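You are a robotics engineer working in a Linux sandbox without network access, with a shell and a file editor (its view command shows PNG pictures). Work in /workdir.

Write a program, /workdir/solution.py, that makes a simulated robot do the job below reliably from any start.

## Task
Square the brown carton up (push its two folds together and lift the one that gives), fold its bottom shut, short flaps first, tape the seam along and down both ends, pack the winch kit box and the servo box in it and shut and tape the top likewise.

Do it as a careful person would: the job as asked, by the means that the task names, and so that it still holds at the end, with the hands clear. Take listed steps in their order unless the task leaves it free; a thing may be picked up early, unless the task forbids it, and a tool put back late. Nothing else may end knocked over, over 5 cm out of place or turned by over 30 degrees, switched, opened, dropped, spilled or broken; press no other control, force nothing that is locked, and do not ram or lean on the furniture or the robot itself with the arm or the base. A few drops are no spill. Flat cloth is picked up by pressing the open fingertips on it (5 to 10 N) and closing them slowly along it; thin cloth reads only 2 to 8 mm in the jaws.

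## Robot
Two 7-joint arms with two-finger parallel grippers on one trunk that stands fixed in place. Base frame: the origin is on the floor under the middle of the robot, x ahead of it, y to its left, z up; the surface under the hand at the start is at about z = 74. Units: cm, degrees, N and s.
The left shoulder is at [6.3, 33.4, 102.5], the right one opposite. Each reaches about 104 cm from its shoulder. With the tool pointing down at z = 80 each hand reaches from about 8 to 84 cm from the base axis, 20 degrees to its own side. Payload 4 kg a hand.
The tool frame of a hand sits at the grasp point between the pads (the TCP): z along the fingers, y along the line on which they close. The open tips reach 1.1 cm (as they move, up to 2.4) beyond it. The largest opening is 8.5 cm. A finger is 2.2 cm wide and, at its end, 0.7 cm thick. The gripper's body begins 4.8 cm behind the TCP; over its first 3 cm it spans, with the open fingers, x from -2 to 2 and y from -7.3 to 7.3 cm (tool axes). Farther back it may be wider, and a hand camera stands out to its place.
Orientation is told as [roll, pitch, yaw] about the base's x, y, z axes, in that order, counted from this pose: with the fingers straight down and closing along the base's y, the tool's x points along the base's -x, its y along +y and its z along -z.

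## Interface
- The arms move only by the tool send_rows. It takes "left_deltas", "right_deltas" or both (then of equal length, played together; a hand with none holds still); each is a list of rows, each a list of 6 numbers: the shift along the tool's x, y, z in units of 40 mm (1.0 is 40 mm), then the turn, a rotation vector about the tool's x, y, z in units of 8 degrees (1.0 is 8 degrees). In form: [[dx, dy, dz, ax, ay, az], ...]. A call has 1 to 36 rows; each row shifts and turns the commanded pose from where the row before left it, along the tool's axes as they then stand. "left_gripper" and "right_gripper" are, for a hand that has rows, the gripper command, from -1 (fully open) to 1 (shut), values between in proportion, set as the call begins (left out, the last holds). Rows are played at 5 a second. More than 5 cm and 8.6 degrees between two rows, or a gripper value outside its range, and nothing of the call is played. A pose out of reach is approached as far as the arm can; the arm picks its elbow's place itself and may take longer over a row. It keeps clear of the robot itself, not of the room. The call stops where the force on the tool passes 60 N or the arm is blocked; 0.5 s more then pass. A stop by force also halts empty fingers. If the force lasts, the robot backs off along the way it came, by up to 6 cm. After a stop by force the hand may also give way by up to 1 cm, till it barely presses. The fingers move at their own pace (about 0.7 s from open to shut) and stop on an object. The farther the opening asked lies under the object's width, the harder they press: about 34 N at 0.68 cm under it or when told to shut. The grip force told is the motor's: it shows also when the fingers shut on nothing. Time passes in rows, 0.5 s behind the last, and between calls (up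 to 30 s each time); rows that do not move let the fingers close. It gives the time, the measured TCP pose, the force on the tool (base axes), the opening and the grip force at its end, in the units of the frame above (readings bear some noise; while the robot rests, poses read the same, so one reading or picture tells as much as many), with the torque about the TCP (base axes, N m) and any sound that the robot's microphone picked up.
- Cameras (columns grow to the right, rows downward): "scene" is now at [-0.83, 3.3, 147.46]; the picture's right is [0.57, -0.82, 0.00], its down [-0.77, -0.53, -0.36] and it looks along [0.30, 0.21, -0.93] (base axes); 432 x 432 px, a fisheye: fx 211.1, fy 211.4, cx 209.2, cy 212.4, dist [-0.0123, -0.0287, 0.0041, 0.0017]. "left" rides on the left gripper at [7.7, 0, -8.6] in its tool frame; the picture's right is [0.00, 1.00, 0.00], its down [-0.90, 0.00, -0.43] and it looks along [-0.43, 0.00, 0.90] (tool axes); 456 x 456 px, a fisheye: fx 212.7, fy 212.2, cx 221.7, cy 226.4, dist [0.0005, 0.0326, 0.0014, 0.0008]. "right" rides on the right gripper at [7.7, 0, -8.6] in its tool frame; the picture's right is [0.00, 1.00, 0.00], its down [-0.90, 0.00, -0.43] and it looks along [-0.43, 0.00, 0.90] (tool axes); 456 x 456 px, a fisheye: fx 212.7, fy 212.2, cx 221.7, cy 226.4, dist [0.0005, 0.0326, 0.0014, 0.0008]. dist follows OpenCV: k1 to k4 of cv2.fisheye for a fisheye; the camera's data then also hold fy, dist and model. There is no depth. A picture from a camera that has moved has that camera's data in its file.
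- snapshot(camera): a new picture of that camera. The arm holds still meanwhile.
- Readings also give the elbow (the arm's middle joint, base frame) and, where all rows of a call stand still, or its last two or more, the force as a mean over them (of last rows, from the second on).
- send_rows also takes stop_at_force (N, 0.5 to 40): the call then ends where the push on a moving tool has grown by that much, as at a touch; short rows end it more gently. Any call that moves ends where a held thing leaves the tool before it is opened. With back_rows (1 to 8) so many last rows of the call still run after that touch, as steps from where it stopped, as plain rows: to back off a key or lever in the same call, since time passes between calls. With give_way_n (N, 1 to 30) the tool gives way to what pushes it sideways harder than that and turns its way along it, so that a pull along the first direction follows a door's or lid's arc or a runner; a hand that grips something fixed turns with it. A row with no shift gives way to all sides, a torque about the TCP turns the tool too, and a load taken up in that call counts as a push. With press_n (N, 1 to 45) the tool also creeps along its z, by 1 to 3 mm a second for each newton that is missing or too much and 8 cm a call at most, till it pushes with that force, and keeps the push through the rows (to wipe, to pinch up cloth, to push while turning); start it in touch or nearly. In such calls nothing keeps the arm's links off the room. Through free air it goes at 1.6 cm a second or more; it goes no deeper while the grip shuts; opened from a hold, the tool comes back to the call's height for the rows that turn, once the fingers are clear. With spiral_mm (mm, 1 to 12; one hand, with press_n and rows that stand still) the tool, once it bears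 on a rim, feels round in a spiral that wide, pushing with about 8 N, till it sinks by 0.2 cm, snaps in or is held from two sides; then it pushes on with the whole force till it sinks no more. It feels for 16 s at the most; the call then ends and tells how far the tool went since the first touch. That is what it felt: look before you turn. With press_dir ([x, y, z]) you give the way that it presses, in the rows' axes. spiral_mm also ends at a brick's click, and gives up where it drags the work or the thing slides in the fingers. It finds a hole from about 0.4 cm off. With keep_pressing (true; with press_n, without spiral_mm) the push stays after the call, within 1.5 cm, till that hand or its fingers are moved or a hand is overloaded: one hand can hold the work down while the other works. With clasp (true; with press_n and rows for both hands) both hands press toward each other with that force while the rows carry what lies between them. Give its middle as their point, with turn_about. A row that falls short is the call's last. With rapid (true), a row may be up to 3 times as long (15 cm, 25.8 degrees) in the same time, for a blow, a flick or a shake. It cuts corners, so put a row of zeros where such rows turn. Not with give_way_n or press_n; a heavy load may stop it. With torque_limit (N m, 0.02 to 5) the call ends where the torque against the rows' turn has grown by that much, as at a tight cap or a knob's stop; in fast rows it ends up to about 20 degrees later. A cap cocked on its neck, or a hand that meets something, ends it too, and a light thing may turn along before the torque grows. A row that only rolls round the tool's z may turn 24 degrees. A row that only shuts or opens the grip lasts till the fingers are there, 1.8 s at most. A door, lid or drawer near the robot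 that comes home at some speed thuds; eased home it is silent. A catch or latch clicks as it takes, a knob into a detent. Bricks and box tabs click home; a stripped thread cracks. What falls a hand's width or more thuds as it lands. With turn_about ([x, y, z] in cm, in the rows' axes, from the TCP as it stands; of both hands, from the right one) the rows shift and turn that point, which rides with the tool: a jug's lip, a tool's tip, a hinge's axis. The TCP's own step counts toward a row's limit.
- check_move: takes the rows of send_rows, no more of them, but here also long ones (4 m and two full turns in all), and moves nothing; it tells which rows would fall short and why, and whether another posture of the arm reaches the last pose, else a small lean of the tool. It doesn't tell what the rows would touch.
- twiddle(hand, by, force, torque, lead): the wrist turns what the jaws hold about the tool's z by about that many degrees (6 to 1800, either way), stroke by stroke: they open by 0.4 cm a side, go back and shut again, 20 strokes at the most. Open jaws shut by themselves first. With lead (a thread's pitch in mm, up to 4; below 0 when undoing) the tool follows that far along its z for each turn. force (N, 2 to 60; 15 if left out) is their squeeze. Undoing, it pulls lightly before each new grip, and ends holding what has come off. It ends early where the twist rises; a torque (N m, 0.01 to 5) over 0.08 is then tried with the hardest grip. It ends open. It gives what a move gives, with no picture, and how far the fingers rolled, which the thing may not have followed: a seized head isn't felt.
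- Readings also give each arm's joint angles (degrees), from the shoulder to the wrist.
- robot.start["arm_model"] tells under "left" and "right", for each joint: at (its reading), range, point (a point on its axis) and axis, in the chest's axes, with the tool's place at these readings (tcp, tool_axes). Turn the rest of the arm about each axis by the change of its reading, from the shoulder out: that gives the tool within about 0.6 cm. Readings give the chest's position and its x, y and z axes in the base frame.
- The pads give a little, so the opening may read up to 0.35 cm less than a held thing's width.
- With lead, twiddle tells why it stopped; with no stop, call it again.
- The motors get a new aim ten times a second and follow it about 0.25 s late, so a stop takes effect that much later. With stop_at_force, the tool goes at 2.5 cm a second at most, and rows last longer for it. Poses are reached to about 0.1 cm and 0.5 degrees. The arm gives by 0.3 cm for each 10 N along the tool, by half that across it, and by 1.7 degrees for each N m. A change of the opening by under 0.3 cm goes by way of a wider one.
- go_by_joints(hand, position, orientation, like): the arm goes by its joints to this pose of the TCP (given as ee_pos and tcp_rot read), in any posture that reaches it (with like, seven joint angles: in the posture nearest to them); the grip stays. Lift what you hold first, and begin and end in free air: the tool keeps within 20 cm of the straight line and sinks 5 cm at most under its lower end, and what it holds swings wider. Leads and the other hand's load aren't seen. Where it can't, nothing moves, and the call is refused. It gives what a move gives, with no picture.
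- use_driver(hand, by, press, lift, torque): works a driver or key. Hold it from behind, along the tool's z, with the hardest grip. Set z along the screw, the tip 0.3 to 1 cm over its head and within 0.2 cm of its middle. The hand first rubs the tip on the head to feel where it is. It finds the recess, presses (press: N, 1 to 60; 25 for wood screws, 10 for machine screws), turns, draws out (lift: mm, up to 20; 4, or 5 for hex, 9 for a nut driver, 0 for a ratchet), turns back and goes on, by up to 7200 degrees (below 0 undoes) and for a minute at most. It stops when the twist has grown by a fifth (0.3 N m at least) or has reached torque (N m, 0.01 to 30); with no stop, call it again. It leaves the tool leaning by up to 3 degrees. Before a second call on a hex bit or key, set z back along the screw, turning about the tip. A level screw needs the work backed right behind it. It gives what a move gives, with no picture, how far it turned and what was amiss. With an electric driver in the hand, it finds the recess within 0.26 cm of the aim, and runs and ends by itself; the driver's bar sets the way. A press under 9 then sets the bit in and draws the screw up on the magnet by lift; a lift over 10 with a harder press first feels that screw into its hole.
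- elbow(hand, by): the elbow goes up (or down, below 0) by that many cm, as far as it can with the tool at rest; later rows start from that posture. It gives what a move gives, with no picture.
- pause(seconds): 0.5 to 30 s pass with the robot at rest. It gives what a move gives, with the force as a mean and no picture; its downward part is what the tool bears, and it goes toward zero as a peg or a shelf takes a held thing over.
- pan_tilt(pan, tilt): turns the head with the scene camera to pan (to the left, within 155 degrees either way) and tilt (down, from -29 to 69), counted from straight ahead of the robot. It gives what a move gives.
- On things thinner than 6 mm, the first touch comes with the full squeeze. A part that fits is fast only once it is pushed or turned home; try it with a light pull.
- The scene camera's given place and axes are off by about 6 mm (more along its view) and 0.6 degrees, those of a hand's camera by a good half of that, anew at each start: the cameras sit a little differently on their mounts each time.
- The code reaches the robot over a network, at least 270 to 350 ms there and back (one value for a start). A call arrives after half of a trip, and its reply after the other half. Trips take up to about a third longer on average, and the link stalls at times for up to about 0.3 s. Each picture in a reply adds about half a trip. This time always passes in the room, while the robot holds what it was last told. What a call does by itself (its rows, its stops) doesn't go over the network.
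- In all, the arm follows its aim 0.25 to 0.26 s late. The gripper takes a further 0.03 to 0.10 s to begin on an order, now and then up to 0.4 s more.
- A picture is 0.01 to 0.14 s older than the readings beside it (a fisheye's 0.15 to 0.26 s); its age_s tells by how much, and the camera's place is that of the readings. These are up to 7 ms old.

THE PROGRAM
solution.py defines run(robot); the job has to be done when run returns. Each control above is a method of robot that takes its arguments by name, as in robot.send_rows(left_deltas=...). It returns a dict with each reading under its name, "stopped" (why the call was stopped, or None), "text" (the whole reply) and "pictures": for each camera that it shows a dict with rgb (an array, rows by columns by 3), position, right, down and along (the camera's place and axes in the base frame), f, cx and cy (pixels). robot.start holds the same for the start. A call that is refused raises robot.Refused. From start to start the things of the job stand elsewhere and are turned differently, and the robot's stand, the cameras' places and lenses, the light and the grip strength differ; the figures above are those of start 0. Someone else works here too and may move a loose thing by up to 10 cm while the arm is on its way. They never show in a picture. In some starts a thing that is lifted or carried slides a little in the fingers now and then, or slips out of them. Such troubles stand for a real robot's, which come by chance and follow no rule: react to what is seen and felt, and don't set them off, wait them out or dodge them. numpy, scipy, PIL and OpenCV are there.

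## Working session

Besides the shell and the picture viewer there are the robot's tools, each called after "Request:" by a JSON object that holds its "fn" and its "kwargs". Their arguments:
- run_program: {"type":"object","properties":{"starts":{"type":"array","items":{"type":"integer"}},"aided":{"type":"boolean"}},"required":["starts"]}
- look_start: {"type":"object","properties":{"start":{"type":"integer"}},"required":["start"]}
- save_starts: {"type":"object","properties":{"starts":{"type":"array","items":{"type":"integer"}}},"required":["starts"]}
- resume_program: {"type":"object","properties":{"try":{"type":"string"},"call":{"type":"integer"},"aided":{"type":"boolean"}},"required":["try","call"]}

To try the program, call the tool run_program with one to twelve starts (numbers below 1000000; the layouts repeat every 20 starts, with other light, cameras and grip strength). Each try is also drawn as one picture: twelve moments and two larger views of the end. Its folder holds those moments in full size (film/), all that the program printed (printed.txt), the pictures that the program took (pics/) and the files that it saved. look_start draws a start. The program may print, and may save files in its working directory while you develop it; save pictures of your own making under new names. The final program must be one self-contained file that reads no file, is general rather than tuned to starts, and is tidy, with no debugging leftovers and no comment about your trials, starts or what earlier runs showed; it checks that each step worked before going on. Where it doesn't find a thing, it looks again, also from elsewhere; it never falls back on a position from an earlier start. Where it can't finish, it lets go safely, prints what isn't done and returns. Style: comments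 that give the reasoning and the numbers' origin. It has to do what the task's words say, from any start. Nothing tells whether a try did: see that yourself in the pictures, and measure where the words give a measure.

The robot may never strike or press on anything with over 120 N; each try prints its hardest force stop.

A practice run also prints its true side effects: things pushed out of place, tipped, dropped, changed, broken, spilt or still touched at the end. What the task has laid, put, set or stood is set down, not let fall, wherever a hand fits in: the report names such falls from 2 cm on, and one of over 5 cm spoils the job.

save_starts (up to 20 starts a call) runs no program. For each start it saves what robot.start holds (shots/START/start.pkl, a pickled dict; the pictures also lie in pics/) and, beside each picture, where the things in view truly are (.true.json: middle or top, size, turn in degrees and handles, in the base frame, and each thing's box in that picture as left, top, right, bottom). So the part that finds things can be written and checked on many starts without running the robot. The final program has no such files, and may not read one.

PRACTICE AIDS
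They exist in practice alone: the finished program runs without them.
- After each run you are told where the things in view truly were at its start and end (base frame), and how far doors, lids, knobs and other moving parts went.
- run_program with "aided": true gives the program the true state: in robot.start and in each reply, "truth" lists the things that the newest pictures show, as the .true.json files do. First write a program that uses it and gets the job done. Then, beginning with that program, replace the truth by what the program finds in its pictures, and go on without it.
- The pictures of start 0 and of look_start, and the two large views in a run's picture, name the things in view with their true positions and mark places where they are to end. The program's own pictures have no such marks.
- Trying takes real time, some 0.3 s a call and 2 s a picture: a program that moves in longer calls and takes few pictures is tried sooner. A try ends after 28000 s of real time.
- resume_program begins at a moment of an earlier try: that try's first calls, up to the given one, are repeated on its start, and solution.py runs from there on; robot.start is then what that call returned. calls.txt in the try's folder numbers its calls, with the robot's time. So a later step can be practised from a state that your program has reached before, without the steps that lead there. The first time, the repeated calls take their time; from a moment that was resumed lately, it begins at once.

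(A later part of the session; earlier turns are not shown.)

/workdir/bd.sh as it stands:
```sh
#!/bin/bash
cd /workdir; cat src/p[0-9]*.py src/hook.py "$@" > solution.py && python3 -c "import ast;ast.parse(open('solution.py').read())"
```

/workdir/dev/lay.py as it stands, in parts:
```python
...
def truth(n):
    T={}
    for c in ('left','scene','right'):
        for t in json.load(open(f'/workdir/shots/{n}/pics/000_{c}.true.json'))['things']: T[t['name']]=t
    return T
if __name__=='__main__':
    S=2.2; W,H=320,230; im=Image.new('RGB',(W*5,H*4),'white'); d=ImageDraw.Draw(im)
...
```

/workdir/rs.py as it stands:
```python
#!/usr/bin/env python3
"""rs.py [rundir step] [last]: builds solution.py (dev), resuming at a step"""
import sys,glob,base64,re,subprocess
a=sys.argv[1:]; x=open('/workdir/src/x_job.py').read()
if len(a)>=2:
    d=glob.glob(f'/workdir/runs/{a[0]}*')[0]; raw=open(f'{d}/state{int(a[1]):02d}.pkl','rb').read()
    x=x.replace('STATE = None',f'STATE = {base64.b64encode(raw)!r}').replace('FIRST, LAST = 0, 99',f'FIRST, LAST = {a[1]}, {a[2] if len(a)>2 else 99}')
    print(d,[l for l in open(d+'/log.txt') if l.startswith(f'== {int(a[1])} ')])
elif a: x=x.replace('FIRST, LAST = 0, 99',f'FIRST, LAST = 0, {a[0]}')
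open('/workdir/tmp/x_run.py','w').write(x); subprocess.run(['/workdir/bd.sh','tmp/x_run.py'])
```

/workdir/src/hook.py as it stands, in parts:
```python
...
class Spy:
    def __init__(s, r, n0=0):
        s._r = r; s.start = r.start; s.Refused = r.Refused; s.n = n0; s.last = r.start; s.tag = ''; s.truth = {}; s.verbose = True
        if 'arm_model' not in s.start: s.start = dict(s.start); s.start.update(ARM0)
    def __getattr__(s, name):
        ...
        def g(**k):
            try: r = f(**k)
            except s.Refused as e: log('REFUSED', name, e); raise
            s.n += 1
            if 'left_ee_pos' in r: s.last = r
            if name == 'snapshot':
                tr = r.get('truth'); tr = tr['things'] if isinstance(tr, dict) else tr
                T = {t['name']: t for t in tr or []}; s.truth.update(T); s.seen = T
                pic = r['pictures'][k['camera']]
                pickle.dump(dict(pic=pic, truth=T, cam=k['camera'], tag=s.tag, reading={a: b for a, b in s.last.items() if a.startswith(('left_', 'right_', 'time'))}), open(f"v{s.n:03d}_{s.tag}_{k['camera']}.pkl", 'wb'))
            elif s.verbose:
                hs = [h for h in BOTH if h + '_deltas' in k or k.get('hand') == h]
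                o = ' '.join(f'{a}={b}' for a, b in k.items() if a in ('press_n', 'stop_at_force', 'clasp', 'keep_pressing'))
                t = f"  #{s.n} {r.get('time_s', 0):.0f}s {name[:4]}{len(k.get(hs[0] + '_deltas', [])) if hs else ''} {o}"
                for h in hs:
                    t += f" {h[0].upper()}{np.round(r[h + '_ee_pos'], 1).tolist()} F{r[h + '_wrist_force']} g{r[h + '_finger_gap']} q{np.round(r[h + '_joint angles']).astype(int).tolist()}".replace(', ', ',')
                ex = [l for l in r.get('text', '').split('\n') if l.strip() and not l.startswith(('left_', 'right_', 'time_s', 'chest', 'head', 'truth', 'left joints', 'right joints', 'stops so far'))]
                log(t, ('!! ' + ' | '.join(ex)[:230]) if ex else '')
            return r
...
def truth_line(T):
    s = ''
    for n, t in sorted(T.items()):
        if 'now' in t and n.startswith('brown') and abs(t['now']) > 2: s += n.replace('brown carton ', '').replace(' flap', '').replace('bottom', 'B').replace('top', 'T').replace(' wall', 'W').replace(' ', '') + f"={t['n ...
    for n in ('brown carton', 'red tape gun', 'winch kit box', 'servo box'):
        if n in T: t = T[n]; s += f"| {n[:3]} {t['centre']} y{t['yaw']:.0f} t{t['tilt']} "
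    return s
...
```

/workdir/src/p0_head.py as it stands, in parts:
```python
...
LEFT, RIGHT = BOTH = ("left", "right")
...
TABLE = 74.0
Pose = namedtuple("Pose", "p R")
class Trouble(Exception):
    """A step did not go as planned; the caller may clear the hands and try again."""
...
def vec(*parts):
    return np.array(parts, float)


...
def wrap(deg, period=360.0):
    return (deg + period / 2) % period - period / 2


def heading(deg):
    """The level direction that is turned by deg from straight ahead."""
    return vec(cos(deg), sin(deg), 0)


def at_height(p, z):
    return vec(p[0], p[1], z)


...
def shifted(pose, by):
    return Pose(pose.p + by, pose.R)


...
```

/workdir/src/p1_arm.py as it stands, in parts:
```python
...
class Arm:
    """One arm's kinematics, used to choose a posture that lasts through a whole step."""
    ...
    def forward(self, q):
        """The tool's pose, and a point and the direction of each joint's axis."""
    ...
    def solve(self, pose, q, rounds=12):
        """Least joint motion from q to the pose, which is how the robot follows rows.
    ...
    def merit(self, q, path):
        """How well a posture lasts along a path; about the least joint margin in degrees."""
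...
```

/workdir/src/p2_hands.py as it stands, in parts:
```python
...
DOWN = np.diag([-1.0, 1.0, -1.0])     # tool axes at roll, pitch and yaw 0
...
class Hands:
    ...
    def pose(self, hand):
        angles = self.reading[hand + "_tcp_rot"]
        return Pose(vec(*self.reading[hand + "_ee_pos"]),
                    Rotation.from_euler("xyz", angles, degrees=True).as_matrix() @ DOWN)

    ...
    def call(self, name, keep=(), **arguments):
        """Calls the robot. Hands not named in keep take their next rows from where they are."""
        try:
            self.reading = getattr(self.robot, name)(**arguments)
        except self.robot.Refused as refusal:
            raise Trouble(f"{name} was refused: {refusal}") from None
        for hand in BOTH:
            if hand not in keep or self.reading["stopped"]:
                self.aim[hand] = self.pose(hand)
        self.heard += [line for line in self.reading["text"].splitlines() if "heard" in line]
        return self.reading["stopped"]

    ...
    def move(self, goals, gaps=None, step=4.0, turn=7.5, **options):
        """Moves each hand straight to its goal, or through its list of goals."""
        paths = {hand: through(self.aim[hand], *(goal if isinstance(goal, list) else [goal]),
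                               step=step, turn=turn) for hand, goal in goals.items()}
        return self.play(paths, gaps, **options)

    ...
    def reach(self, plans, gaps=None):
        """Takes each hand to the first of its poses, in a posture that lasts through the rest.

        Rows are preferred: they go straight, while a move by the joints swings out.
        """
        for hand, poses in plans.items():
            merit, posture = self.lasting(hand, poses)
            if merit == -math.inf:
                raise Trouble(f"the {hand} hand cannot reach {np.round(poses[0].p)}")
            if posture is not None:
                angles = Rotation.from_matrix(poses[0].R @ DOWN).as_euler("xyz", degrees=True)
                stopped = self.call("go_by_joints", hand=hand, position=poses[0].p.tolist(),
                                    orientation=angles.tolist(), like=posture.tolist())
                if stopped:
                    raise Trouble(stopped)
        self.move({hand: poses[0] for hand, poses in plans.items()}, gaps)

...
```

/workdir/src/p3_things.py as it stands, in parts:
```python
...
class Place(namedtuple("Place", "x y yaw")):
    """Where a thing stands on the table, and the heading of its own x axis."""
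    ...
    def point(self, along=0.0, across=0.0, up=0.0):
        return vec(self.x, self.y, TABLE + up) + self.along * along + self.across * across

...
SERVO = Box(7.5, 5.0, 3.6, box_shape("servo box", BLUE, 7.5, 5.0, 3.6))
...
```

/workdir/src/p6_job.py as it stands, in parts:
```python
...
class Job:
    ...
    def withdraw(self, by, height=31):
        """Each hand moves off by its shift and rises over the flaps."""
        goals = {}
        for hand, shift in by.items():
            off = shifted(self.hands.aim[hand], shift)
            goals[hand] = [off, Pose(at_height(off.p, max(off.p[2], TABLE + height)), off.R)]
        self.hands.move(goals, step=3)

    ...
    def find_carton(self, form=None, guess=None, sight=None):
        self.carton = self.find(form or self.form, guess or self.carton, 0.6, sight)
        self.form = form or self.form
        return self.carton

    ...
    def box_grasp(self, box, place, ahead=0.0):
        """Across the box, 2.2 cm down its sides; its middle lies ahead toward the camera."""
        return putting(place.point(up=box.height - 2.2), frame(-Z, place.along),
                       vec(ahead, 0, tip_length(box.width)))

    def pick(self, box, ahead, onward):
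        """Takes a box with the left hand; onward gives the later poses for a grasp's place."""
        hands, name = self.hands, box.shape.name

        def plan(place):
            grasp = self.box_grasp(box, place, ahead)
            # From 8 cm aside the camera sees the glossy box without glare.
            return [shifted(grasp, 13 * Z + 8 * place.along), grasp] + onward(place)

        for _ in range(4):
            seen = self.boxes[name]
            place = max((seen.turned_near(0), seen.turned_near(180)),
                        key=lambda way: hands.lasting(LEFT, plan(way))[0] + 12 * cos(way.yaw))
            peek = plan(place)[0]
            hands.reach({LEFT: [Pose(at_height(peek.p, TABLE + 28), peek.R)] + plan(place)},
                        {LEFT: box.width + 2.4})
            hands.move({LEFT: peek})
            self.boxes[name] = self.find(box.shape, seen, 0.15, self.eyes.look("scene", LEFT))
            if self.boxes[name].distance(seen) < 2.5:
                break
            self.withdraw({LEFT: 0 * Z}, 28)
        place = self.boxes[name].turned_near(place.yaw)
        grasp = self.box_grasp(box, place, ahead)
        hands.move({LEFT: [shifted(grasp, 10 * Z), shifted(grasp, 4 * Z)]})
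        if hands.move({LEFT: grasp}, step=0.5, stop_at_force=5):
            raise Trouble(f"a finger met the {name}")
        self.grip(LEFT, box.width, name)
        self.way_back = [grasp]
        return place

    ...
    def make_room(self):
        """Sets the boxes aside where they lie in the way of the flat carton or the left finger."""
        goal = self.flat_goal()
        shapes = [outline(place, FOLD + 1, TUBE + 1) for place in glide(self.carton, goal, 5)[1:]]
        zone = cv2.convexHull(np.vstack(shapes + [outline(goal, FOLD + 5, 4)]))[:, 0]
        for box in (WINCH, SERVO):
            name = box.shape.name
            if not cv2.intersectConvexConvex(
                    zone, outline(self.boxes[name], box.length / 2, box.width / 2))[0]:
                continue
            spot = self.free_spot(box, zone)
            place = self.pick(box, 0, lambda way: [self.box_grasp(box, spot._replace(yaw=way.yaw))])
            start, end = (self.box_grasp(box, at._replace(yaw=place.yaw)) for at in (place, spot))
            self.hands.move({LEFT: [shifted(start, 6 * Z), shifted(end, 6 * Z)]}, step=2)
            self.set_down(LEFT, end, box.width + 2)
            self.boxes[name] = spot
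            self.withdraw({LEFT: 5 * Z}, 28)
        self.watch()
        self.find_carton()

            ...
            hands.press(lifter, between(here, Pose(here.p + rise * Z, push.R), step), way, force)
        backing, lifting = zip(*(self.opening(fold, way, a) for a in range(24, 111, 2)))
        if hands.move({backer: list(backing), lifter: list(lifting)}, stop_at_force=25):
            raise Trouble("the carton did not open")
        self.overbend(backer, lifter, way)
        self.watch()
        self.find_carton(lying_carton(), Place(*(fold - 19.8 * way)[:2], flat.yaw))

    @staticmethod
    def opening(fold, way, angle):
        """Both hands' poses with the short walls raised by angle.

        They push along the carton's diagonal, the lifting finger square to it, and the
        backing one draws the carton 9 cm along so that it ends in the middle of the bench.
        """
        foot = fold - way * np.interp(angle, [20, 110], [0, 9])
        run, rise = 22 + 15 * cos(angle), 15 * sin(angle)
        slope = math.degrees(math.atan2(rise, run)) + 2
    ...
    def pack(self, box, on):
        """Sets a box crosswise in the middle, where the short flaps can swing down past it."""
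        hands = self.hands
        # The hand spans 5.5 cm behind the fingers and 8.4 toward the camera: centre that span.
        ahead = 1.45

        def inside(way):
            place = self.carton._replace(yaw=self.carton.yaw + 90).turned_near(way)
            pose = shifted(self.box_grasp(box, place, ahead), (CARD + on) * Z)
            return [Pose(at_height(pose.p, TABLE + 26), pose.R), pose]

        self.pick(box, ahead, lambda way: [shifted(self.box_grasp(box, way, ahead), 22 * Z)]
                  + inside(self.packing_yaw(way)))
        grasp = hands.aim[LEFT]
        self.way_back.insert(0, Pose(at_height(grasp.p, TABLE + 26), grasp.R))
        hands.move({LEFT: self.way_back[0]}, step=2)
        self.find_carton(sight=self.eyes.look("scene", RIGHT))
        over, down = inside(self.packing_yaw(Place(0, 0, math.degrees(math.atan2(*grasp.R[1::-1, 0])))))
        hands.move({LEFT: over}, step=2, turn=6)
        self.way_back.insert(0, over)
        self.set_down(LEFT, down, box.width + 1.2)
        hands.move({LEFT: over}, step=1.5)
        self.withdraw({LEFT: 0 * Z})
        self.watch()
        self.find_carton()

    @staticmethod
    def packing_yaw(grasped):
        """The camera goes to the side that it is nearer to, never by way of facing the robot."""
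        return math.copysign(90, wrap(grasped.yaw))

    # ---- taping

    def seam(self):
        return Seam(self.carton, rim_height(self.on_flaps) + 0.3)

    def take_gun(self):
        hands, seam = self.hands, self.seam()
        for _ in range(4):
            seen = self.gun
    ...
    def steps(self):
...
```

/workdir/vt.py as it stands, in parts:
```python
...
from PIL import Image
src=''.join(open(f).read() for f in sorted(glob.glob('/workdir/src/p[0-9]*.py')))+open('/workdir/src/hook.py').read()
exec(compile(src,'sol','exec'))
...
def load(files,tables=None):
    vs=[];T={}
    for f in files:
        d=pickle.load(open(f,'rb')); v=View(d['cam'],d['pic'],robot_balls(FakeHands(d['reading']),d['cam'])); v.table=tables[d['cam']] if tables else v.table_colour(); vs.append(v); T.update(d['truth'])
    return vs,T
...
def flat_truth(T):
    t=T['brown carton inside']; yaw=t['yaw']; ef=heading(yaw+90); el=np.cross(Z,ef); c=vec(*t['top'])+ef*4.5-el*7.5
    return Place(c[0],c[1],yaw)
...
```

```bash
cd /workdir && sed -i 's/s.tag = .., s.truth = {}/XX/; s/s.truth = {}; s.verbose = True/s.truth = {}; s.seen = {}; s.verbose = True/' src/hook.py && cat > dry.py <<'E'
"""dry run: kinematics only"""
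import sys,glob,pickle,re,numpy as np
src=''.join(open(f).read() for f in sorted(glob.glob('/workdir/src/p[0-9]*.py')))
src=src.replace('raise Trouble(f"the {hand} hand cannot reach','print("   UNREACHABLE",f"the {hand} hand cannot reach').replace(') from None',')').replace('raise Trouble(','str(')
exec(compile(src,'sol','exec'))
sys.path.insert(0,'/workdir/dev'); from lay import truth
class Fake:
    class Refused(Exception): pass
    def __init__(s,start):
        s.start=start; s.r=dict(start); s.arm={h:Arm(start,h) for h in BOTH}; s.r['stopped']=None; s.r['text']=''; s.t=0; s.worst={}; s.ev=[]
        s.q={h:vec(*start[h+'_joint angles']) for h in BOTH}; s.P={h:s.arm[h].forward(s.q[h])[0] for h in BOTH}
    def out(s):
        for h in BOTH:
            s.r[h+'_ee_pos']=s.P[h].p.tolist(); s.r[h+'_tcp_rot']=Rotation.from_matrix(s.P[h].R@DOWN).as_euler('xyz',degrees=True).tolist(); s.r[h+'_joint angles']=s.q[h].tolist(); s.r[h+'_wrist_force']=[0,0,0]
        return dict(s.r)
    def send_rows(s,**k):
        for h in BOTH:
            for row in k.get(h+'_deltas',[]):
                row=np.array(row); assert np.linalg.norm(row[:3])<1.25 and np.linalg.norm(row[3:])<1.075,row
                p,R=s.P[h]; s.P[h]=Pose(p+R@row[:3]*4,R@Rotation.from_rotvec(row[3:]*8,degrees=True).as_matrix())
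                res=s.arm[h].solve(s.P[h],s.q[h],30)
                if res: s.q[h]=res[0]; m=s.arm[h].merit(res[0],[s.P[h]])
                else: m=-99
                if m<s.worst.get(h,(99,))[0]: s.worst[h]=(round(m),np.round(s.q[h]).astype(int).tolist())
        s.t+=1+.2*max(len(k.get(h+'_deltas',[])) for h in BOTH); return s.out()
    def go_by_joints(s,hand,position,orientation,like):
        d=np.abs(vec(*like)-s.q[hand]).max(); s.t+=d/20+1; s.ev.append(f"{hand[0]}{d:.0f}"+('FLIP' if like[5]*s.q[hand][5]<0 else ''))
        s.q[hand]=vec(*like); s.P[hand]=Pose(vec(*position),Rotation.from_euler('xyz',orientation,degrees=True).as_matrix()@DOWN); return s.out()
    def pan_tilt(s,**k): return s.out()
def dry(n):
    T=truth(n); start=pickle.load(open(f'/workdir/shots/{n}/start.pkl','rb')); f=Fake(start); f.out(); f.start=f.r
    t=T['brown carton inside']; ef=heading(t['yaw']+90); c=vec(*t['top'])+ef*4.5-np.cross(Z,ef)*7.5
    tp=lambda t:Place(*t['centre'][:2],t['yaw'])
    known={'carton':Place(c[0],c[1],t['yaw']),'tape gun':tp(T['red tape gun']) if 'red tape gun' in T else Place(50,-42,-10),'winch kit box':tp(T['winch kit box']),'servo box':tp(T['servo box'])}
    edge={4:18,10:18,18:18,5:23,9:23,14:23,15:23,8:23,1:28,3:28,6:28,7:28,11:28,12:28,16:28,17:28}.get(n,33)
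    job=Job.__new__(Job)
    class E:
        def __init__(s,*a): pass
        def look(s,*a): return s
        def align_scene(s,*a): pass
        def table_edge(s): return edge+1.5
    globals()['Eyes']=E; job.__init__(f); job.find=lambda shape,guess,least,sight=None: guess or known[shape.name]
    job.free_spot=lambda box,zone: Place(job.bench.x-5+10*(box is SERVO),job.bench.y+36,0)
    out=[]
    for i,(name,step) in enumerate(job.steps()):
        f.worst={}; f.ev=[]; step(); bad={h[0]:w for h,w in f.worst.items() if w[0]<8}
        if bad or f.ev: out.append(f"{i}:{','.join(f.ev)}{bad or ''}".replace(' ',''))
    return f"{n} {job.bench.x:.0f},{job.bench.y:.0f} t={f.t:.0f} "+' '.join(out)
if __name__=='__main__':
    from multiprocessing import Pool
    with Pool() as p:
        for l in p.imap(dry,[int(a) for a in sys.argv[1:]] or range(20)): print(l)
E
nproc; time OMP_NUM_THREADS=1 python3 dry.py 12 0 4 15
```

```text
2
   UNREACHABLE the left hand cannot reach [ 72.  15. 102.]
12 44,-14 t=804 0:l239,r209 3:l43{'l':(-52,[-49,54,-73,116,20,35,-115]),'r':(7,[37,55,-20,81,39,86,-161])} 4:l134FLIP,l210 5:l294,l300 7:l57 8:l261,l259{'l':(1,[-18,64,-108,109,-108,-64,159])} 9:l247FLIP,l211,r183{'l':(-2,[45,62,35,131,-125,97,168])} 10:l80 11:{'l':(3,[41,59,-24,66,24,60,-169])} 12:l150 17:r99,l101,l97{'l':(1,[-18,65,-107,110,73,63,-22])}
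0 46,-7 t=774 0:r202 2:l88 3:r32,l48{'l':(3,[-31,34,-23,110,-35,52,-55]),'r':(4,[37,65,-32,62,47,101,-162])} 4:r193,l151FLIP,l223 5:l41 8:l249,l245{'l':(-5,[-18,87,-128,112,-97,-91,160])} 9:r27,l231FLIP,l205,r184{'l':(-4,[28,67,44,132,-105,109,179])} 10:l63 11:{'l':(-99,[10,61,-15,9,2,118,-3])} 14:l50,l52 17:r60,l102{'l':(-11,[-37,37,-89,104,24,45,25])}
4 37,-14 t=928 0:l232,r231 3:r34,l57{'l':(-66,[-57,55,-88,126,31,37,-133]),'r':(5,[43,51,-17,91,34,81,-166])} 4:r176,l134FLIP,l203 5:l258,l261 7:l98 8:l269,l267{'r':(-1,[-73,61,-48,146,-25,71,17]),'l':(0,[-21,50,-110,112,-120,-58,157])} 9:l266,l136,r197{'l':(-8,[-35,37,-68,142,51,-28,-173])} 11:l286,l267{'l':(2,[29,50,-74,57,-131,-100,173])} 12:l286,l298{'l':(4,[43,52,-28,75,-154,-59,3])} 13:r61 14:l295,l304 16:l72 17:r70,l257,l264{'r':(0,[-80,77,-62,145,-22,60,-16]),'l':(1,[-20,53,-111,112,-118,-60,155])}
15 38,-14 t=965 0:l221 1:l59,l84,l78{'l':(3,[-28,35,-68,105,36,65,-15])} 2:{'l':(-3,[45,67,-23,48,22,69,-161])} 3:r77,l52{'l':(-61,[-56,53,-84,123,25,36,-126]),'r':(5,[43,52,-16,89,34,82,-164])} 4:l135FLIP,l204,r121{'l':(6,[-16,71,-16,121,98,-73,-81])} 5:l257,l258 7:l79 8:l265,l259,r87{'r':(2,[-83,89,-77,143,-11,57,-24]),'l':(1,[-19,58,-107,116,-110,-58,152])} 9:r61,l263,l136,r179{'l':(-18,[-37,42,-73,140,47,-23,-167])} 11:l292,l297{'l':(3,[42,56,-29,74,-152,-57,3])} 12:l289,l298{'l':(4,[42,53,-28,73,-154,-60,5])} 14:l295,l302 16:l63 17:l257,l264,r81{'r':(2,[-78,75,-64,143,-25,62,-16]),'l':(0,[-20,55,-107,113,-115,-57,155])}
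real	0m58.552s
user	1m48.944s
sys	0m0.312s
```

```bash
cd /workdir && python3 - <<'E'
s=open('src/p6_job.py').read()
s=s.replace('''            # From 8 cm aside the camera sees the glossy box without glare.
            return [shifted(grasp, 13 * Z + 8 * place.along), grasp] + onward(place)
''','''            # From aside, on a side within easy reach, the camera sees the box without glare.
            aside = min((8 * place.along, 12 * place.across, -12 * place.across),
                        key=lambda by: np.linalg.norm(grasp.p + by - self.bench.point(along=40)))
            return [shifted(grasp, 14 * Z + aside), grasp] + onward(place)
''').replace('''            peek = plan(place)[0]
            hands.reach({LEFT: [Pose(at_height(peek.p, TABLE + 28), peek.R)] + plan(place)},
                        {LEFT: box.width + 2.4})
            hands.move({LEFT: peek})
''','''            hands.reach({LEFT: plan(place)}, {LEFT: box.width + 2.4})
''').replace('''                break
            self.withdraw({LEFT: 0 * Z}, 28)
''','''                break
''').replace("self.withdraw({LEFT: 5 * Z}, 28)","self.withdraw({LEFT: 5 * Z}, 17)")
s=s.replace('''        self.pick(box, ahead, lambda way: [shifted(self.box_grasp(box, way, ahead), 22 * Z)]
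                  + inside(self.packing_yaw(way)))
        grasp = hands.aim[LEFT]
        self.way_back.insert(0, Pose(at_height(grasp.p, TABLE + 26), grasp.R))
        hands.move({LEFT: self.way_back[0]}, step=2)
        self.find_carton(sight=self.eyes.look("scene", RIGHT))
        over, down = inside(self.packing_yaw(Place(0, 0, math.degrees(math.atan2(*grasp.R[1::-1, 0])))))
        hands.move({LEFT: over}, step=2, turn=6)
''','''        def carry(place):
            """Up and beside the carton. The camera then turns to the side that it is nearer to."""
            grasp = self.box_grasp(box, place, ahead)
            return ([shifted(grasp, 7 * Z), Pose(self.bench.point(along=27, up=26), grasp.R)]
                    + inside(math.copysign(90, wrap(place.yaw))))

        place = self.pick(box, ahead, carry)
        hands.move({LEFT: carry(place)[:2]}, step=2)
        self.way_back = carry(place)[1::-1] + self.way_back
        self.find_carton(sight=self.eyes.look("scene", RIGHT))
        over, down = carry(place)[2:]
        hands.move({LEFT: over}, step=2, turn=6)
''')
a=s.index('    @staticmethod\n    def packing_yaw'); b=s.index('    # ---- taping')
s=s[:a]+s[b:]
open('src/p6_job.py','w').write(s)
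E
./rs.py 6
```

```text
(no output)
```

Request:
{"fn": "run_program", "kwargs": {"starts": [12,0,4,15], "aided": true}}

```text
start 12: the program crashed; ended at 0 s after 0 calls; force stops 0; side effects: none; picture: runs/050_start12/film.png
truly, at the start (base frame, cm): brown carton middle [45.1, -6.7, 74.2], turned -95.0 degrees; winch kit box middle [37.9, 28.0, 76.2], turned 30.0 degrees; brown carton inside top [40.6, -6.3, 81.8], turned -95.0 degrees; servo box middle [63.9, 11.1, 75.8], turned 85.0 degrees; brown carton back top flap middle [52.7, -22.4, 75.1], turned to 0.0 degrees (shut 90.0, open 0.0); brown carton back wall middle [43.8, -21.6, 75.1], turned to 178.0 degrees (shut 90.0, open 0.0); brown carton front top flap middle [53.9, -7.4, 74.2], turned to 0.0 degrees (shut 90.0, open 0.0); brown carton left top flap middle [53.8, -3.9, 74.8], turned to 0.0 degrees (shut 90.0, open 0.0); brown carton back bottom flap middle [35.0, -20.9, 75.1], turned to 0.0 degrees (shut 90.0, open 0.0); brown carton left wall middle [45.4, -3.2, 74.8], turned to 2.0 degrees (shut 90.0, open 0.0); brown carton front bottom flap middle [36.2, -6.0, 74.2], turned to 0.0 degrees (shut 90.0, open 0.0); brown carton left bottom flap middle [36.9, -2.5, 74.8], turned to 0.0 degrees (shut 90.0, open 0.0); carton leaflet middle [82.1, -16.5, 87.3], turned -84.0 degrees; red tape gun middle [48.0, -48.9, 76.9], turned 14.0 degrees; teal club t-shirt middle [80.1, 28.1, 77.8]
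truly, at the end (base frame, cm): brown carton middle [45.1, -6.7, 74.2], turned -95.0 degrees; winch kit box middle [37.9, 28.0, 76.2], turned 30.0 degrees; brown carton inside top [40.6, -6.3, 81.8], turned -95.0 degrees; servo box middle [63.9, 11.1, 75.8], turned 85.0 degrees; brown carton back top flap middle [52.7, -22.4, 75.1], turned to 0.0 degrees (shut 90.0, open 0.0); brown carton back wall middle [43.8, -21.6, 75.1], turned to 178.0 degrees (shut 90.0, open 0.0); brown carton front top flap middle [53.9, -7.4, 74.2], turned to 0.0 degrees (shut 90.0, open 0.0); brown carton left top flap middle [53.8, -3.9, 74.8], turned to 0.0 degrees (shut 90.0, open 0.0); brown carton back bottom flap middle [35.0, -20.9, 75.1], turned to 0.0 degrees (shut 90.0, open 0.0); brown carton left wall middle [45.4, -3.2, 74.8], turned to 2.0 degrees (shut 90.0, open 0.0); brown carton front bottom flap middle [36.2, -6.0, 74.2], turned to 0.0 degrees (shut 90.0, open 0.0); brown carton left bottom flap middle [36.9, -2.5, 74.8], turned to 0.0 degrees (shut 90.0, open 0.0); carton leaflet middle [82.1, -16.5, 87.3], turned -84.0 degrees; red tape gun middle [48.0, -48.9, 76.9], turned 14.0 degrees; teal club t-shirt middle [80.1, 28.1, 77.8]
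truly, parts that move: brown carton back top flap turns from 90 (shut) to 0 (open) degrees: 0 at the start, 0 to 0 on the way, 0 at the end; brown carton back wall turns from 90 (shut) to 0 (open) degrees: 178 at the start, 178 to 178 on the way, 178 at the end; brown carton front top flap turns from 90 (shut) to 0 (open) degrees: 0 at the start, 0 to 0 on the way, 0 at the end; brown carton left top flap turns from 90 (shut) to 0 (open) degrees: 0 at the start, 0 to 0 on the way, 0 at the end; brown carton back bottom flap turns from 90 (shut) to 0 (open) degrees: 0 at the start, 0 to 0 on the way, 0 at the end; brown carton left wall turns from 90 (shut) to 0 (open) degrees: 2 at the start, 2 to 2 on the way, 2 at the end; brown carton front bottom flap turns from 90 (shut) to 0 (open) degrees: 0 at the start, 0 to 0 on the way, 0 at the end; brown carton left bottom flap turns from 90 (shut) to 0 (open) degrees: 0 at the start, 0 to 0 on the way, 0 at the end
Traceback (most recent call last):
  File "solution.py", line 1446, in run
    pickle.dump(dict(n=r.n, job={k: v for k, v in job.__dict__.items() if k not in ('hands', 'eyes', 'find') and not callable(v)}, eyes=(job.eyes.error, job.eyes.table), loaded=job.hands.loaded), open(f'state{i:02d}.pkl', 'wb'))
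    ~~~~~~~~~~~^^^^^^^^^^^^^^^^^^^^^^^^^^^^^^^^^^^^^^^^^^^^^^^^^^^^^^^^^^^^^^^^^^^^^^^^^^^^^^^^^^^^^^^^^^^^^^^^^^^^^^^^^^^^^^^^^^^^^^^^^^^^^^^^^^^^^^^^^^^^^^^^^^^^^^^^^^^^^^^^^^^^^^^^^^^^^^^^^^^^^^^^^^^^^^^^^^^^^^^^^^^^^^^^^^^^^
_pickle.PicklingError: Can't pickle <class '<run_path>.Shape'>: import of module '<run_path>' failed

start 0: the program crashed; ended at 0 s after 0 calls; force stops 0; side effects: none; picture: runs/050_start0/film.png
truly, at the start (base frame, cm): brown carton middle [58.1, 0.0, 74.2], turned -113.0 degrees; winch kit box middle [68.1, 20.4, 76.2], turned -49.0 degrees; brown carton inside top [54.0, 1.8, 81.8], turned -113.0 degrees; servo box middle [49.6, 26.9, 75.8], turned -49.0 degrees; brown carton back bottom flap middle [44.1, -10.3, 75.1], turned to 0.0 degrees (shut 90.0, open 0.0); brown carton back wall middle [52.3, -13.8, 75.1], turned to 178.0 degrees (shut 90.0, open 0.0); brown carton front bottom flap middle [49.9, 3.5, 74.2], turned to 0.0 degrees (shut 90.0, open 0.0); brown carton back top flap middle [60.4, -17.2, 75.1], turned to 0.0 degrees (shut 90.0, open 0.0); brown carton left bottom flap middle [51.7, 6.6, 74.8], turned to 0.0 degrees (shut 90.0, open 0.0); brown carton left wall middle [59.5, 3.3, 74.8], turned to 2.0 degrees (shut 90.0, open 0.0); brown carton front top flap middle [66.3, -3.4, 74.2], turned to 0.0 degrees (shut 90.0, open 0.0); brown carton left top flap middle [67.3, 0.0, 74.8], turned to 0.0 degrees (shut 90.0, open 0.0); teal club t-shirt middle [85.1, 33.1, 77.8]; red tape gun middle [54.3, -36.1, 76.9], turned -14.0 degrees
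truly, at the end (base frame, cm): brown carton middle [58.1, 0.0, 74.2], turned -113.0 degrees; winch kit box middle [68.1, 20.4, 76.2], turned -49.0 degrees; brown carton inside top [54.0, 1.8, 81.8], turned -113.0 degrees; servo box middle [49.6, 26.9, 75.8], turned -49.0 degrees; brown carton back bottom flap middle [44.1, -10.3, 75.1], turned to 0.0 degrees (shut 90.0, open 0.0); brown carton back wall middle [52.3, -13.8, 75.1], turned to 178.0 degrees (shut 90.0, open 0.0); brown carton front bottom flap middle [49.9, 3.5, 74.2], turned to 0.0 degrees (shut 90.0, open 0.0); brown carton back top flap middle [60.4, -17.2, 75.1], turned to 0.0 degrees (shut 90.0, open 0.0); brown carton left bottom flap middle [51.7, 6.6, 74.8], turned to 0.0 degrees (shut 90.0, open 0.0); brown carton left wall middle [59.5, 3.3, 74.8], turned to 2.0 degrees (shut 90.0, open 0.0); brown carton front top flap middle [66.3, -3.4, 74.2], turned to 0.0 degrees (shut 90.0, open 0.0); brown carton left top flap middle [67.3, 0.0, 74.8], turned to 0.0 degrees (shut 90.0, open 0.0); teal club t-shirt middle [85.1, 33.1, 77.8]; red tape gun middle [54.3, -36.1, 76.9], turned -14.0 degrees
truly, parts that move: brown carton back bottom flap turns from 90 (shut) to 0 (open) degrees: 0 at the start, 0 to 0 on the way, 0 at the end; brown carton back wall turns from 90 (shut) to 0 (open) degrees: 178 at the start, 178 to 178 on the way, 178 at the end; brown carton front bottom flap turns from 90 (shut) to 0 (open) degrees: 0 at the start, 0 to 0 on the way, 0 at the end; brown carton back top flap turns from 90 (shut) to 0 (open) degrees: 0 at the start, 0 to 0 on the way, 0 at the end; brown carton left bottom flap turns from 90 (shut) to 0 (open) degrees: 0 at the start, 0 to 0 on the way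, 0 at the end; brown carton left wall turns from 90 (shut) to 0 (open) degrees: 2 at the start, 2 to 2 on the way, 2 at the end; brown carton front top flap turns from 90 (shut) to 0 (open) degrees: 0 at the start, 0 to 0 on the way, 0 at the end; brown carton left top flap turns from 90 (shut) to 0 (open) degrees: 0 at the start, 0 to 0 on the way, 0 at the end
Traceback (most recent call last):
  File "solution.py", line 1446, in run
    pickle.dump(dict(n=r.n, job={k: v for k, v in job.__dict__.items() if k not in ('hands', 'eyes', 'find') and not callable(v)}, eyes=(job.eyes.error, job.eyes.table), loaded=job.hands.loaded), open(f'state{i:02d}.pkl', 'wb'))
    ~~~~~~~~~~~^^^^^^^^^^^^^^^^^^^^^^^^^^^^^^^^^^^^^^^^^^^^^^^^^^^^^^^^^^^^^^^^^^^^^^^^^^^^^^^^^^^^^^^^^^^^^^^^^^^^^^^^^^^^^^^^^^^^^^^^^^^^^^^^^^^^^^^^^^^^^^^^^^^^^^^^^^^^^^^^^^^^^^^^^^^^^^^^^^^^^^^^^^^^^^^^^^^^^^^^^^^^^^^^^^^^^
_pickle.PicklingError: Can't pickle <class '<run_path>.Shape'>: import of module '<run_path>' failed

start 4: the program crashed; ended at 0 s after 0 calls; force stops 0; side effects: none; picture: runs/050_start4/film.png
truly, at the start (base frame, cm): brown carton middle [39.5, -11.0, 74.2], turned -90.0 degrees; winch kit box middle [34.7, 18.0, 76.2], turned -5.0 degrees; brown carton inside top [35.0, -11.0, 81.8], turned -90.0 degrees; servo box middle [46.9, 9.5, 75.8], turned -21.0 degrees; brown carton back top flap middle [48.4, -26.0, 75.1], turned to 0.0 degrees (shut 90.0, open 0.0); teal club t-shirt middle [70.1, 23.2, 77.8]; brown carton back wall middle [39.5, -26.0, 75.1], turned to 178.0 degrees (shut 90.0, open 0.0); carton leaflet middle [67.5, -18.5, 87.3], turned -90.0 degrees; brown carton left top flap middle [48.0, -7.5, 74.8], turned to 0.0 degrees (shut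 90.0, open 0.0); brown carton back bottom flap middle [30.6, -26.0, 75.1], turned to 0.0 degrees (shut 90.0, open 0.0); brown carton front top flap middle [48.4, -11.0, 74.2], turned to 0.0 degrees (shut 90.0, open 0.0); brown carton left wall middle [39.5, -7.5, 74.8], turned to 2.0 degrees (shut 90.0, open 0.0); red tape gun middle [40.5, -51.5, 76.9], turned 0.0 degrees; brown carton front bottom flap middle [30.6, -11.0, 74.2], turned to 0.0 degrees (shut 90.0, open 0.0); brown carton left bottom flap middle [31.0, -7.5, 74.8], turned to 0.0 degrees (shut 90.0, open 0.0)
truly, at the end (base frame, cm): brown carton middle [39.5, -11.0, 74.2], turned -90.0 degrees; winch kit box middle [34.7, 18.0, 76.2], turned -5.0 degrees; brown carton inside top [35.0, -11.0, 81.8], turned -90.0 degrees; servo box middle [46.9, 9.5, 75.8], turned -21.0 degrees; brown carton back top flap middle [48.4, -26.0, 75.1], turned to 0.0 degrees (shut 90.0, open 0.0); teal club t-shirt middle [70.1, 23.2, 77.8]; brown carton back wall middle [39.5, -26.0, 75.1], turned to 178.0 degrees (shut 90.0, open 0.0); carton leaflet middle [67.5, -18.5, 87.3], turned -90.0 degrees; brown carton left top flap middle [48.0, -7.5, 74.8], turned to 0.0 degrees (shut 90.0, open 0.0); brown carton back bottom flap middle [30.6, -26.0, 75.1], turned to 0.0 degrees (shut 90.0, open 0.0); brown carton front top flap middle [48.4, -11.0, 74.2], turned to 0.0 degrees (shut 90.0, open 0.0); brown carton left wall middle [39.5, -7.5, 74.8], turned to 2.0 degrees (shut 90.0, open 0.0); red tape gun middle [40.5, -51.5, 76.9], turned 0.0 degrees; brown carton front bottom flap middle [30.6, -11.0, 74.2], turned to 0.0 degrees (shut 90.0, open 0.0); brown carton left bottom flap middle [31.0, -7.5, 74.8], turned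 to 0.0 degrees (shut 90.0, open 0.0)
truly, parts that move: brown carton back top flap turns from 90 (shut) to 0 (open) degrees: 0 at the start, 0 to 0 on the way, 0 at the end; brown carton back wall turns from 90 (shut) to 0 (open) degrees: 178 at the start, 178 to 178 on the way, 178 at the end; brown carton left top flap turns from 90 (shut) to 0 (open) degrees: 0 at the start, 0 to 0 on the way, 0 at the end; brown carton back bottom flap turns from 90 (shut) to 0 (open) degrees: 0 at the start, 0 to 0 on the way, 0 at the end; brown carton front top flap turns from 90 (shut) to 0 (open) degrees: 0 at the start, 0 to 0 on the way, 0 at the end; brown carton left wall turns from 90 (shut) to 0 (open) degrees: 2 at the start, 2 to 2 on the way, 2 at the end; brown carton front bottom flap turns from 90 (shut) to 0 (open) degrees: 0 at the start, 0 to 0 on the way, 0 at the end; brown carton left bottom flap turns from 90 (shut) to 0 (open) degrees: 0 at the start, 0 to 0 on the way, 0 at the end
Traceback (most recent call last):
  File "solution.py", line 1446, in run
    pickle.dump(dict(n=r.n, job={k: v for k, v in job.__dict__.items() if k not in ('hands', 'eyes', 'find') and not callable(v)}, eyes=(job.eyes.error, job.eyes.table), loaded=job.hands.loaded), open(f'state{i:02d}.pkl', 'wb'))
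    ~~~~~~~~~~~^^^^^^^^^^^^^^^^^^^^^^^^^^^^^^^^^^^^^^^^^^^^^^^^^^^^^^^^^^^^^^^^^^^^^^^^^^^^^^^^^^^^^^^^^^^^^^^^^^^^^^^^^^^^^^^^^^^^^^^^^^^^^^^^^^^^^^^^^^^^^^^^^^^^^^^^^^^^^^^^^^^^^^^^^^^^^^^^^^^^^^^^^^^^^^^^^^^^^^^^^^^^^^^^^^^^^
_pickle.PicklingError: Can't pickle <class '<run_path>.Shape'>: import of module '<run_path>' failed

start 15: the program crashed; ended at 0 s after 0 calls; force stops 0; side effects: none; picture: runs/050_start15/film.png
truly, at the start (base frame, cm): winch kit box middle [32.4, -7.8, 76.2], turned 12.0 degrees; brown carton inside top [43.2, -25.2, 81.8], turned -81.0 degrees; servo box middle [48.7, -4.5, 75.8], turned 142.0 degrees; brown carton back wall middle [50.0, -39.3, 75.1], turned to 178.0 degrees (shut 90.0, open 0.0); brown carton back top flap middle [58.8, -37.9, 75.1], turned to 0.0 degrees (shut 90.0, open 0.0); brown carton back bottom flap middle [41.2, -40.7, 75.1], turned to 0.0 degrees (shut 90.0, open 0.0); red tape gun middle [45.6, -65.6, 76.9], turned 5.0 degrees; carton leaflet middle [73.7, -33.7, 87.3], turned -87.0 degrees; brown carton left bottom flap middle [38.7, -22.4, 74.8], turned to 0.0 degrees (shut 90.0, open 0.0); brown carton left wall middle [47.1, -21.0, 74.8], turned to 2.0 degrees (shut 90.0, open 0.0); brown carton front bottom flap middle [38.9, -25.9, 74.2], turned to 0.0 degrees (shut 90.0, open 0.0); brown carton left top flap middle [55.5, -19.7, 74.8], turned to 0.0 degrees (shut 90.0, open 0.0); brown carton front top flap middle [56.4, -23.1, 74.2], turned to 0.0 degrees (shut 90.0, open 0.0); teal club t-shirt middle [75.4, -75.6, 77.5]
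truly, at the end (base frame, cm): winch kit box middle [32.4, -7.8, 76.2], turned 12.0 degrees; brown carton inside top [43.2, -25.2, 81.8], turned -81.0 degrees; servo box middle [48.7, -4.5, 75.8], turned 142.0 degrees; brown carton back wall middle [50.0, -39.3, 75.1], turned to 178.0 degrees (shut 90.0, open 0.0); brown carton back top flap middle [58.8, -37.9, 75.1], turned to 0.0 degrees (shut 90.0, open 0.0); brown carton back bottom flap middle [41.2, -40.7, 75.1], turned to 0.0 degrees (shut 90.0, open 0.0); red tape gun middle [45.6, -65.6, 76.9], turned 5.0 degrees; carton leaflet middle [73.7, -33.7, 87.3], turned -87.0 degrees; brown carton left bottom flap middle [38.7, -22.4, 74.8], turned to 0.0 degrees (shut 90.0, open 0.0); brown carton left wall middle [47.1, -21.0, 74.8], turned to 2.0 degrees (shut 90.0, open 0.0); brown carton front bottom flap middle [38.9, -25.9, 74.2], turned to 0.0 degrees (shut 90.0, open 0.0); brown carton left top flap middle [55.5, -19.7, 74.8], turned to 0.0 degrees (shut 90.0, open 0.0); brown carton front top flap middle [56.4, -23.1, 74.2], turned to 0.0 degrees (shut 90.0, open 0.0); teal club t-shirt middle [75.4, -75.6, 77.5]
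truly, parts that move: brown carton back wall turns from 90 (shut) to 0 (open) degrees: 178 at the start, 178 to 178 on the way, 178 at the end; brown carton back top flap turns from 90 (shut) to 0 (open) degrees: 0 at the start, 0 to 0 on the way, 0 at the end; brown carton back bottom flap turns from 90 (shut) to 0 (open) degrees: 0 at the start, 0 to 0 on the way, 0 at the end; brown carton left bottom flap turns from 90 (shut) to 0 (open) degrees: 0 at the start, 0 to 0 on the way, 0 at the end; brown carton left wall turns from 90 (shut) to 0 (open) degrees: 2 at the start, 2 to 2 on the way, 2 at the end; brown carton front bottom flap turns from 90 (shut) to 0 (open) degrees: 0 at the start, 0 to 0 on the way, 0 at the end; brown carton left top flap turns from 90 (shut) to 0 (open) degrees: 0 at the start, 0 to 0 on the way, 0 at the end; brown carton front top flap turns from 90 (shut) to 0 (open) degrees: 0 at the start, 0 to 0 on the way, 0 at the end
Traceback (most recent call last):
  File "solution.py", line 1446, in run
    pickle.dump(dict(n=r.n, job={k: v for k, v in job.__dict__.items() if k not in ('hands', 'eyes', 'find') and not callable(v)}, eyes=(job.eyes.error, job.eyes.table), loaded=job.hands.loaded), open(f'state{i:02d}.pkl', 'wb'))
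    ~~~~~~~~~~~^^^^^^^^^^^^^^^^^^^^^^^^^^^^^^^^^^^^^^^^^^^^^^^^^^^^^^^^^^^^^^^^^^^^^^^^^^^^^^^^^^^^^^^^^^^^^^^^^^^^^^^^^^^^^^^^^^^^^^^^^^^^^^^^^^^^^^^^^^^^^^^^^^^^^^^^^^^^^^^^^^^^^^^^^^^^^^^^^^^^^^^^^^^^^^^^^^^^^^^^^^^^^^^^^^^^^
_pickle.PicklingError: Can't pickle <class '<run_path>.Shape'>: import of module '<run_path>' failed
```

```bash
cd /workdir && cat >> src/hook.py <<'E'
import sys as _sys, types as _types
_m = _sys.modules['sol'] = _types.ModuleType('sol')
for _c in (Pose, Place, Shape, Box): _c.__module__ = 'sol'; setattr(_m, _c.__name__, _c)
E
./rs.py 6 && cat > smoke.py <<'E'
"""runs solution.py's first step on saved survey pictures"""
import runpy,pickle,glob,os,numpy as np
G=runpy.run_path('/workdir/solution.py'); os.makedirs('/tmp/sm',exist_ok=True); os.chdir('/tmp/sm'); open('log.txt','w')
D={d['cam']:d for d in (pickle.load(open(f,'rb')) for f in glob.glob('/workdir/runs/047_start15/v*.pkl'))}
class R:
    Refused=ValueError; start=pickle.load(open('/workdir/shots/15/start.pkl','rb'))
    def snapshot(s,camera): return dict(pictures={camera:D[camera]['pic']},truth=list(D[camera]['truth'].values()))
    def __getattr__(s,n): return lambda **k: dict(D['left']['reading'],stopped=None,text='')
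G['run'](R()); print(open('log.txt').read()[-2500:])
E
python3 smoke.py | cut -c1-200
```

```text
== 0 find the things call 0 t=0
  #1 20s pan_  
  #2 20s send1  L[40.0,26.0,106.0] F[-0.4,-0.1,-0.6] g8.49 q[10,5,10,100,-13,75,-87] R[39.9,-48.0,106.0] F[0.8,0.7,0.4] g8.51 q[6,17,52,91,-21,87,-42] 
  search carton 0
  SEE#5 carton 49.22,-32.01,-80.8 q0.93 t0.5  TRUE backW=178 | red [45.6, -65.6, 76.9] y5 t0 | win [32.4, -7.8, 76.2] y12 t0 | ser [48.7, -4.5, 75.8] y142 t0 
  SEE#5 carton 49.17,-31.89,-81.0 q0.94 t0.2  TRUE backW=178 | red [45.6, -65.6, 76.9] y5 t0 | win [32.4, -7.8, 76.2] y12 t0 | ser [48.7, -4.5, 75.8] y142 t0 
  search tape gun 0
  SEE#5 tape gun 45.75,-65.62,364.7 q0.80 t1.1  TRUE backW=178 | red [45.6, -65.6, 76.9] y5 t0 | win [32.4, -7.8, 76.2] y12 t0 | ser [48.7, -4.5, 75.8] y142 t0 
  search winch kit box 0
  SEE#5 winch kit box 32.14,-7.68,10.1 q0.43 t1.3  TRUE backW=178 | red [45.6, -65.6, 76.9] y5 t0 | win [32.4, -7.8, 76.2] y12 t0 | ser [48.7, -4.5, 75.8] y142 t0 
  search servo box 0
  SEE#5 servo box 49.11,-4.05,143.4 q0.51 t1.1  TRUE backW=178 | red [45.6, -65.6, 76.9] y5 t0 | win [32.4, -7.8, 76.2] y12 t0 | ser [48.7, -4.5, 75.8] y142 t0 
== 1 make room call 5 t=20
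  #8 20s go_b0  L[40.0,26.0,106.0] F[-0.4,-0.1,-0.6] g8.49 q[10,5,10,100,-13,75,-87] 
  #9 20s send11  L[40.0,26.0,106.0] F[-0.4,-0.1,-0.6] g8.49 q[10,5,10,100,-13,75,-87] 
FAILED make room Trouble('the left hand fell 28 cm short')
backW=178 | red [45.6, -65.6, 76.9] y5 t0 | win [32.4, -7.8, 76.2] y12 t0 | ser [48.7, -4.5, 75.8] y142 t0 
```

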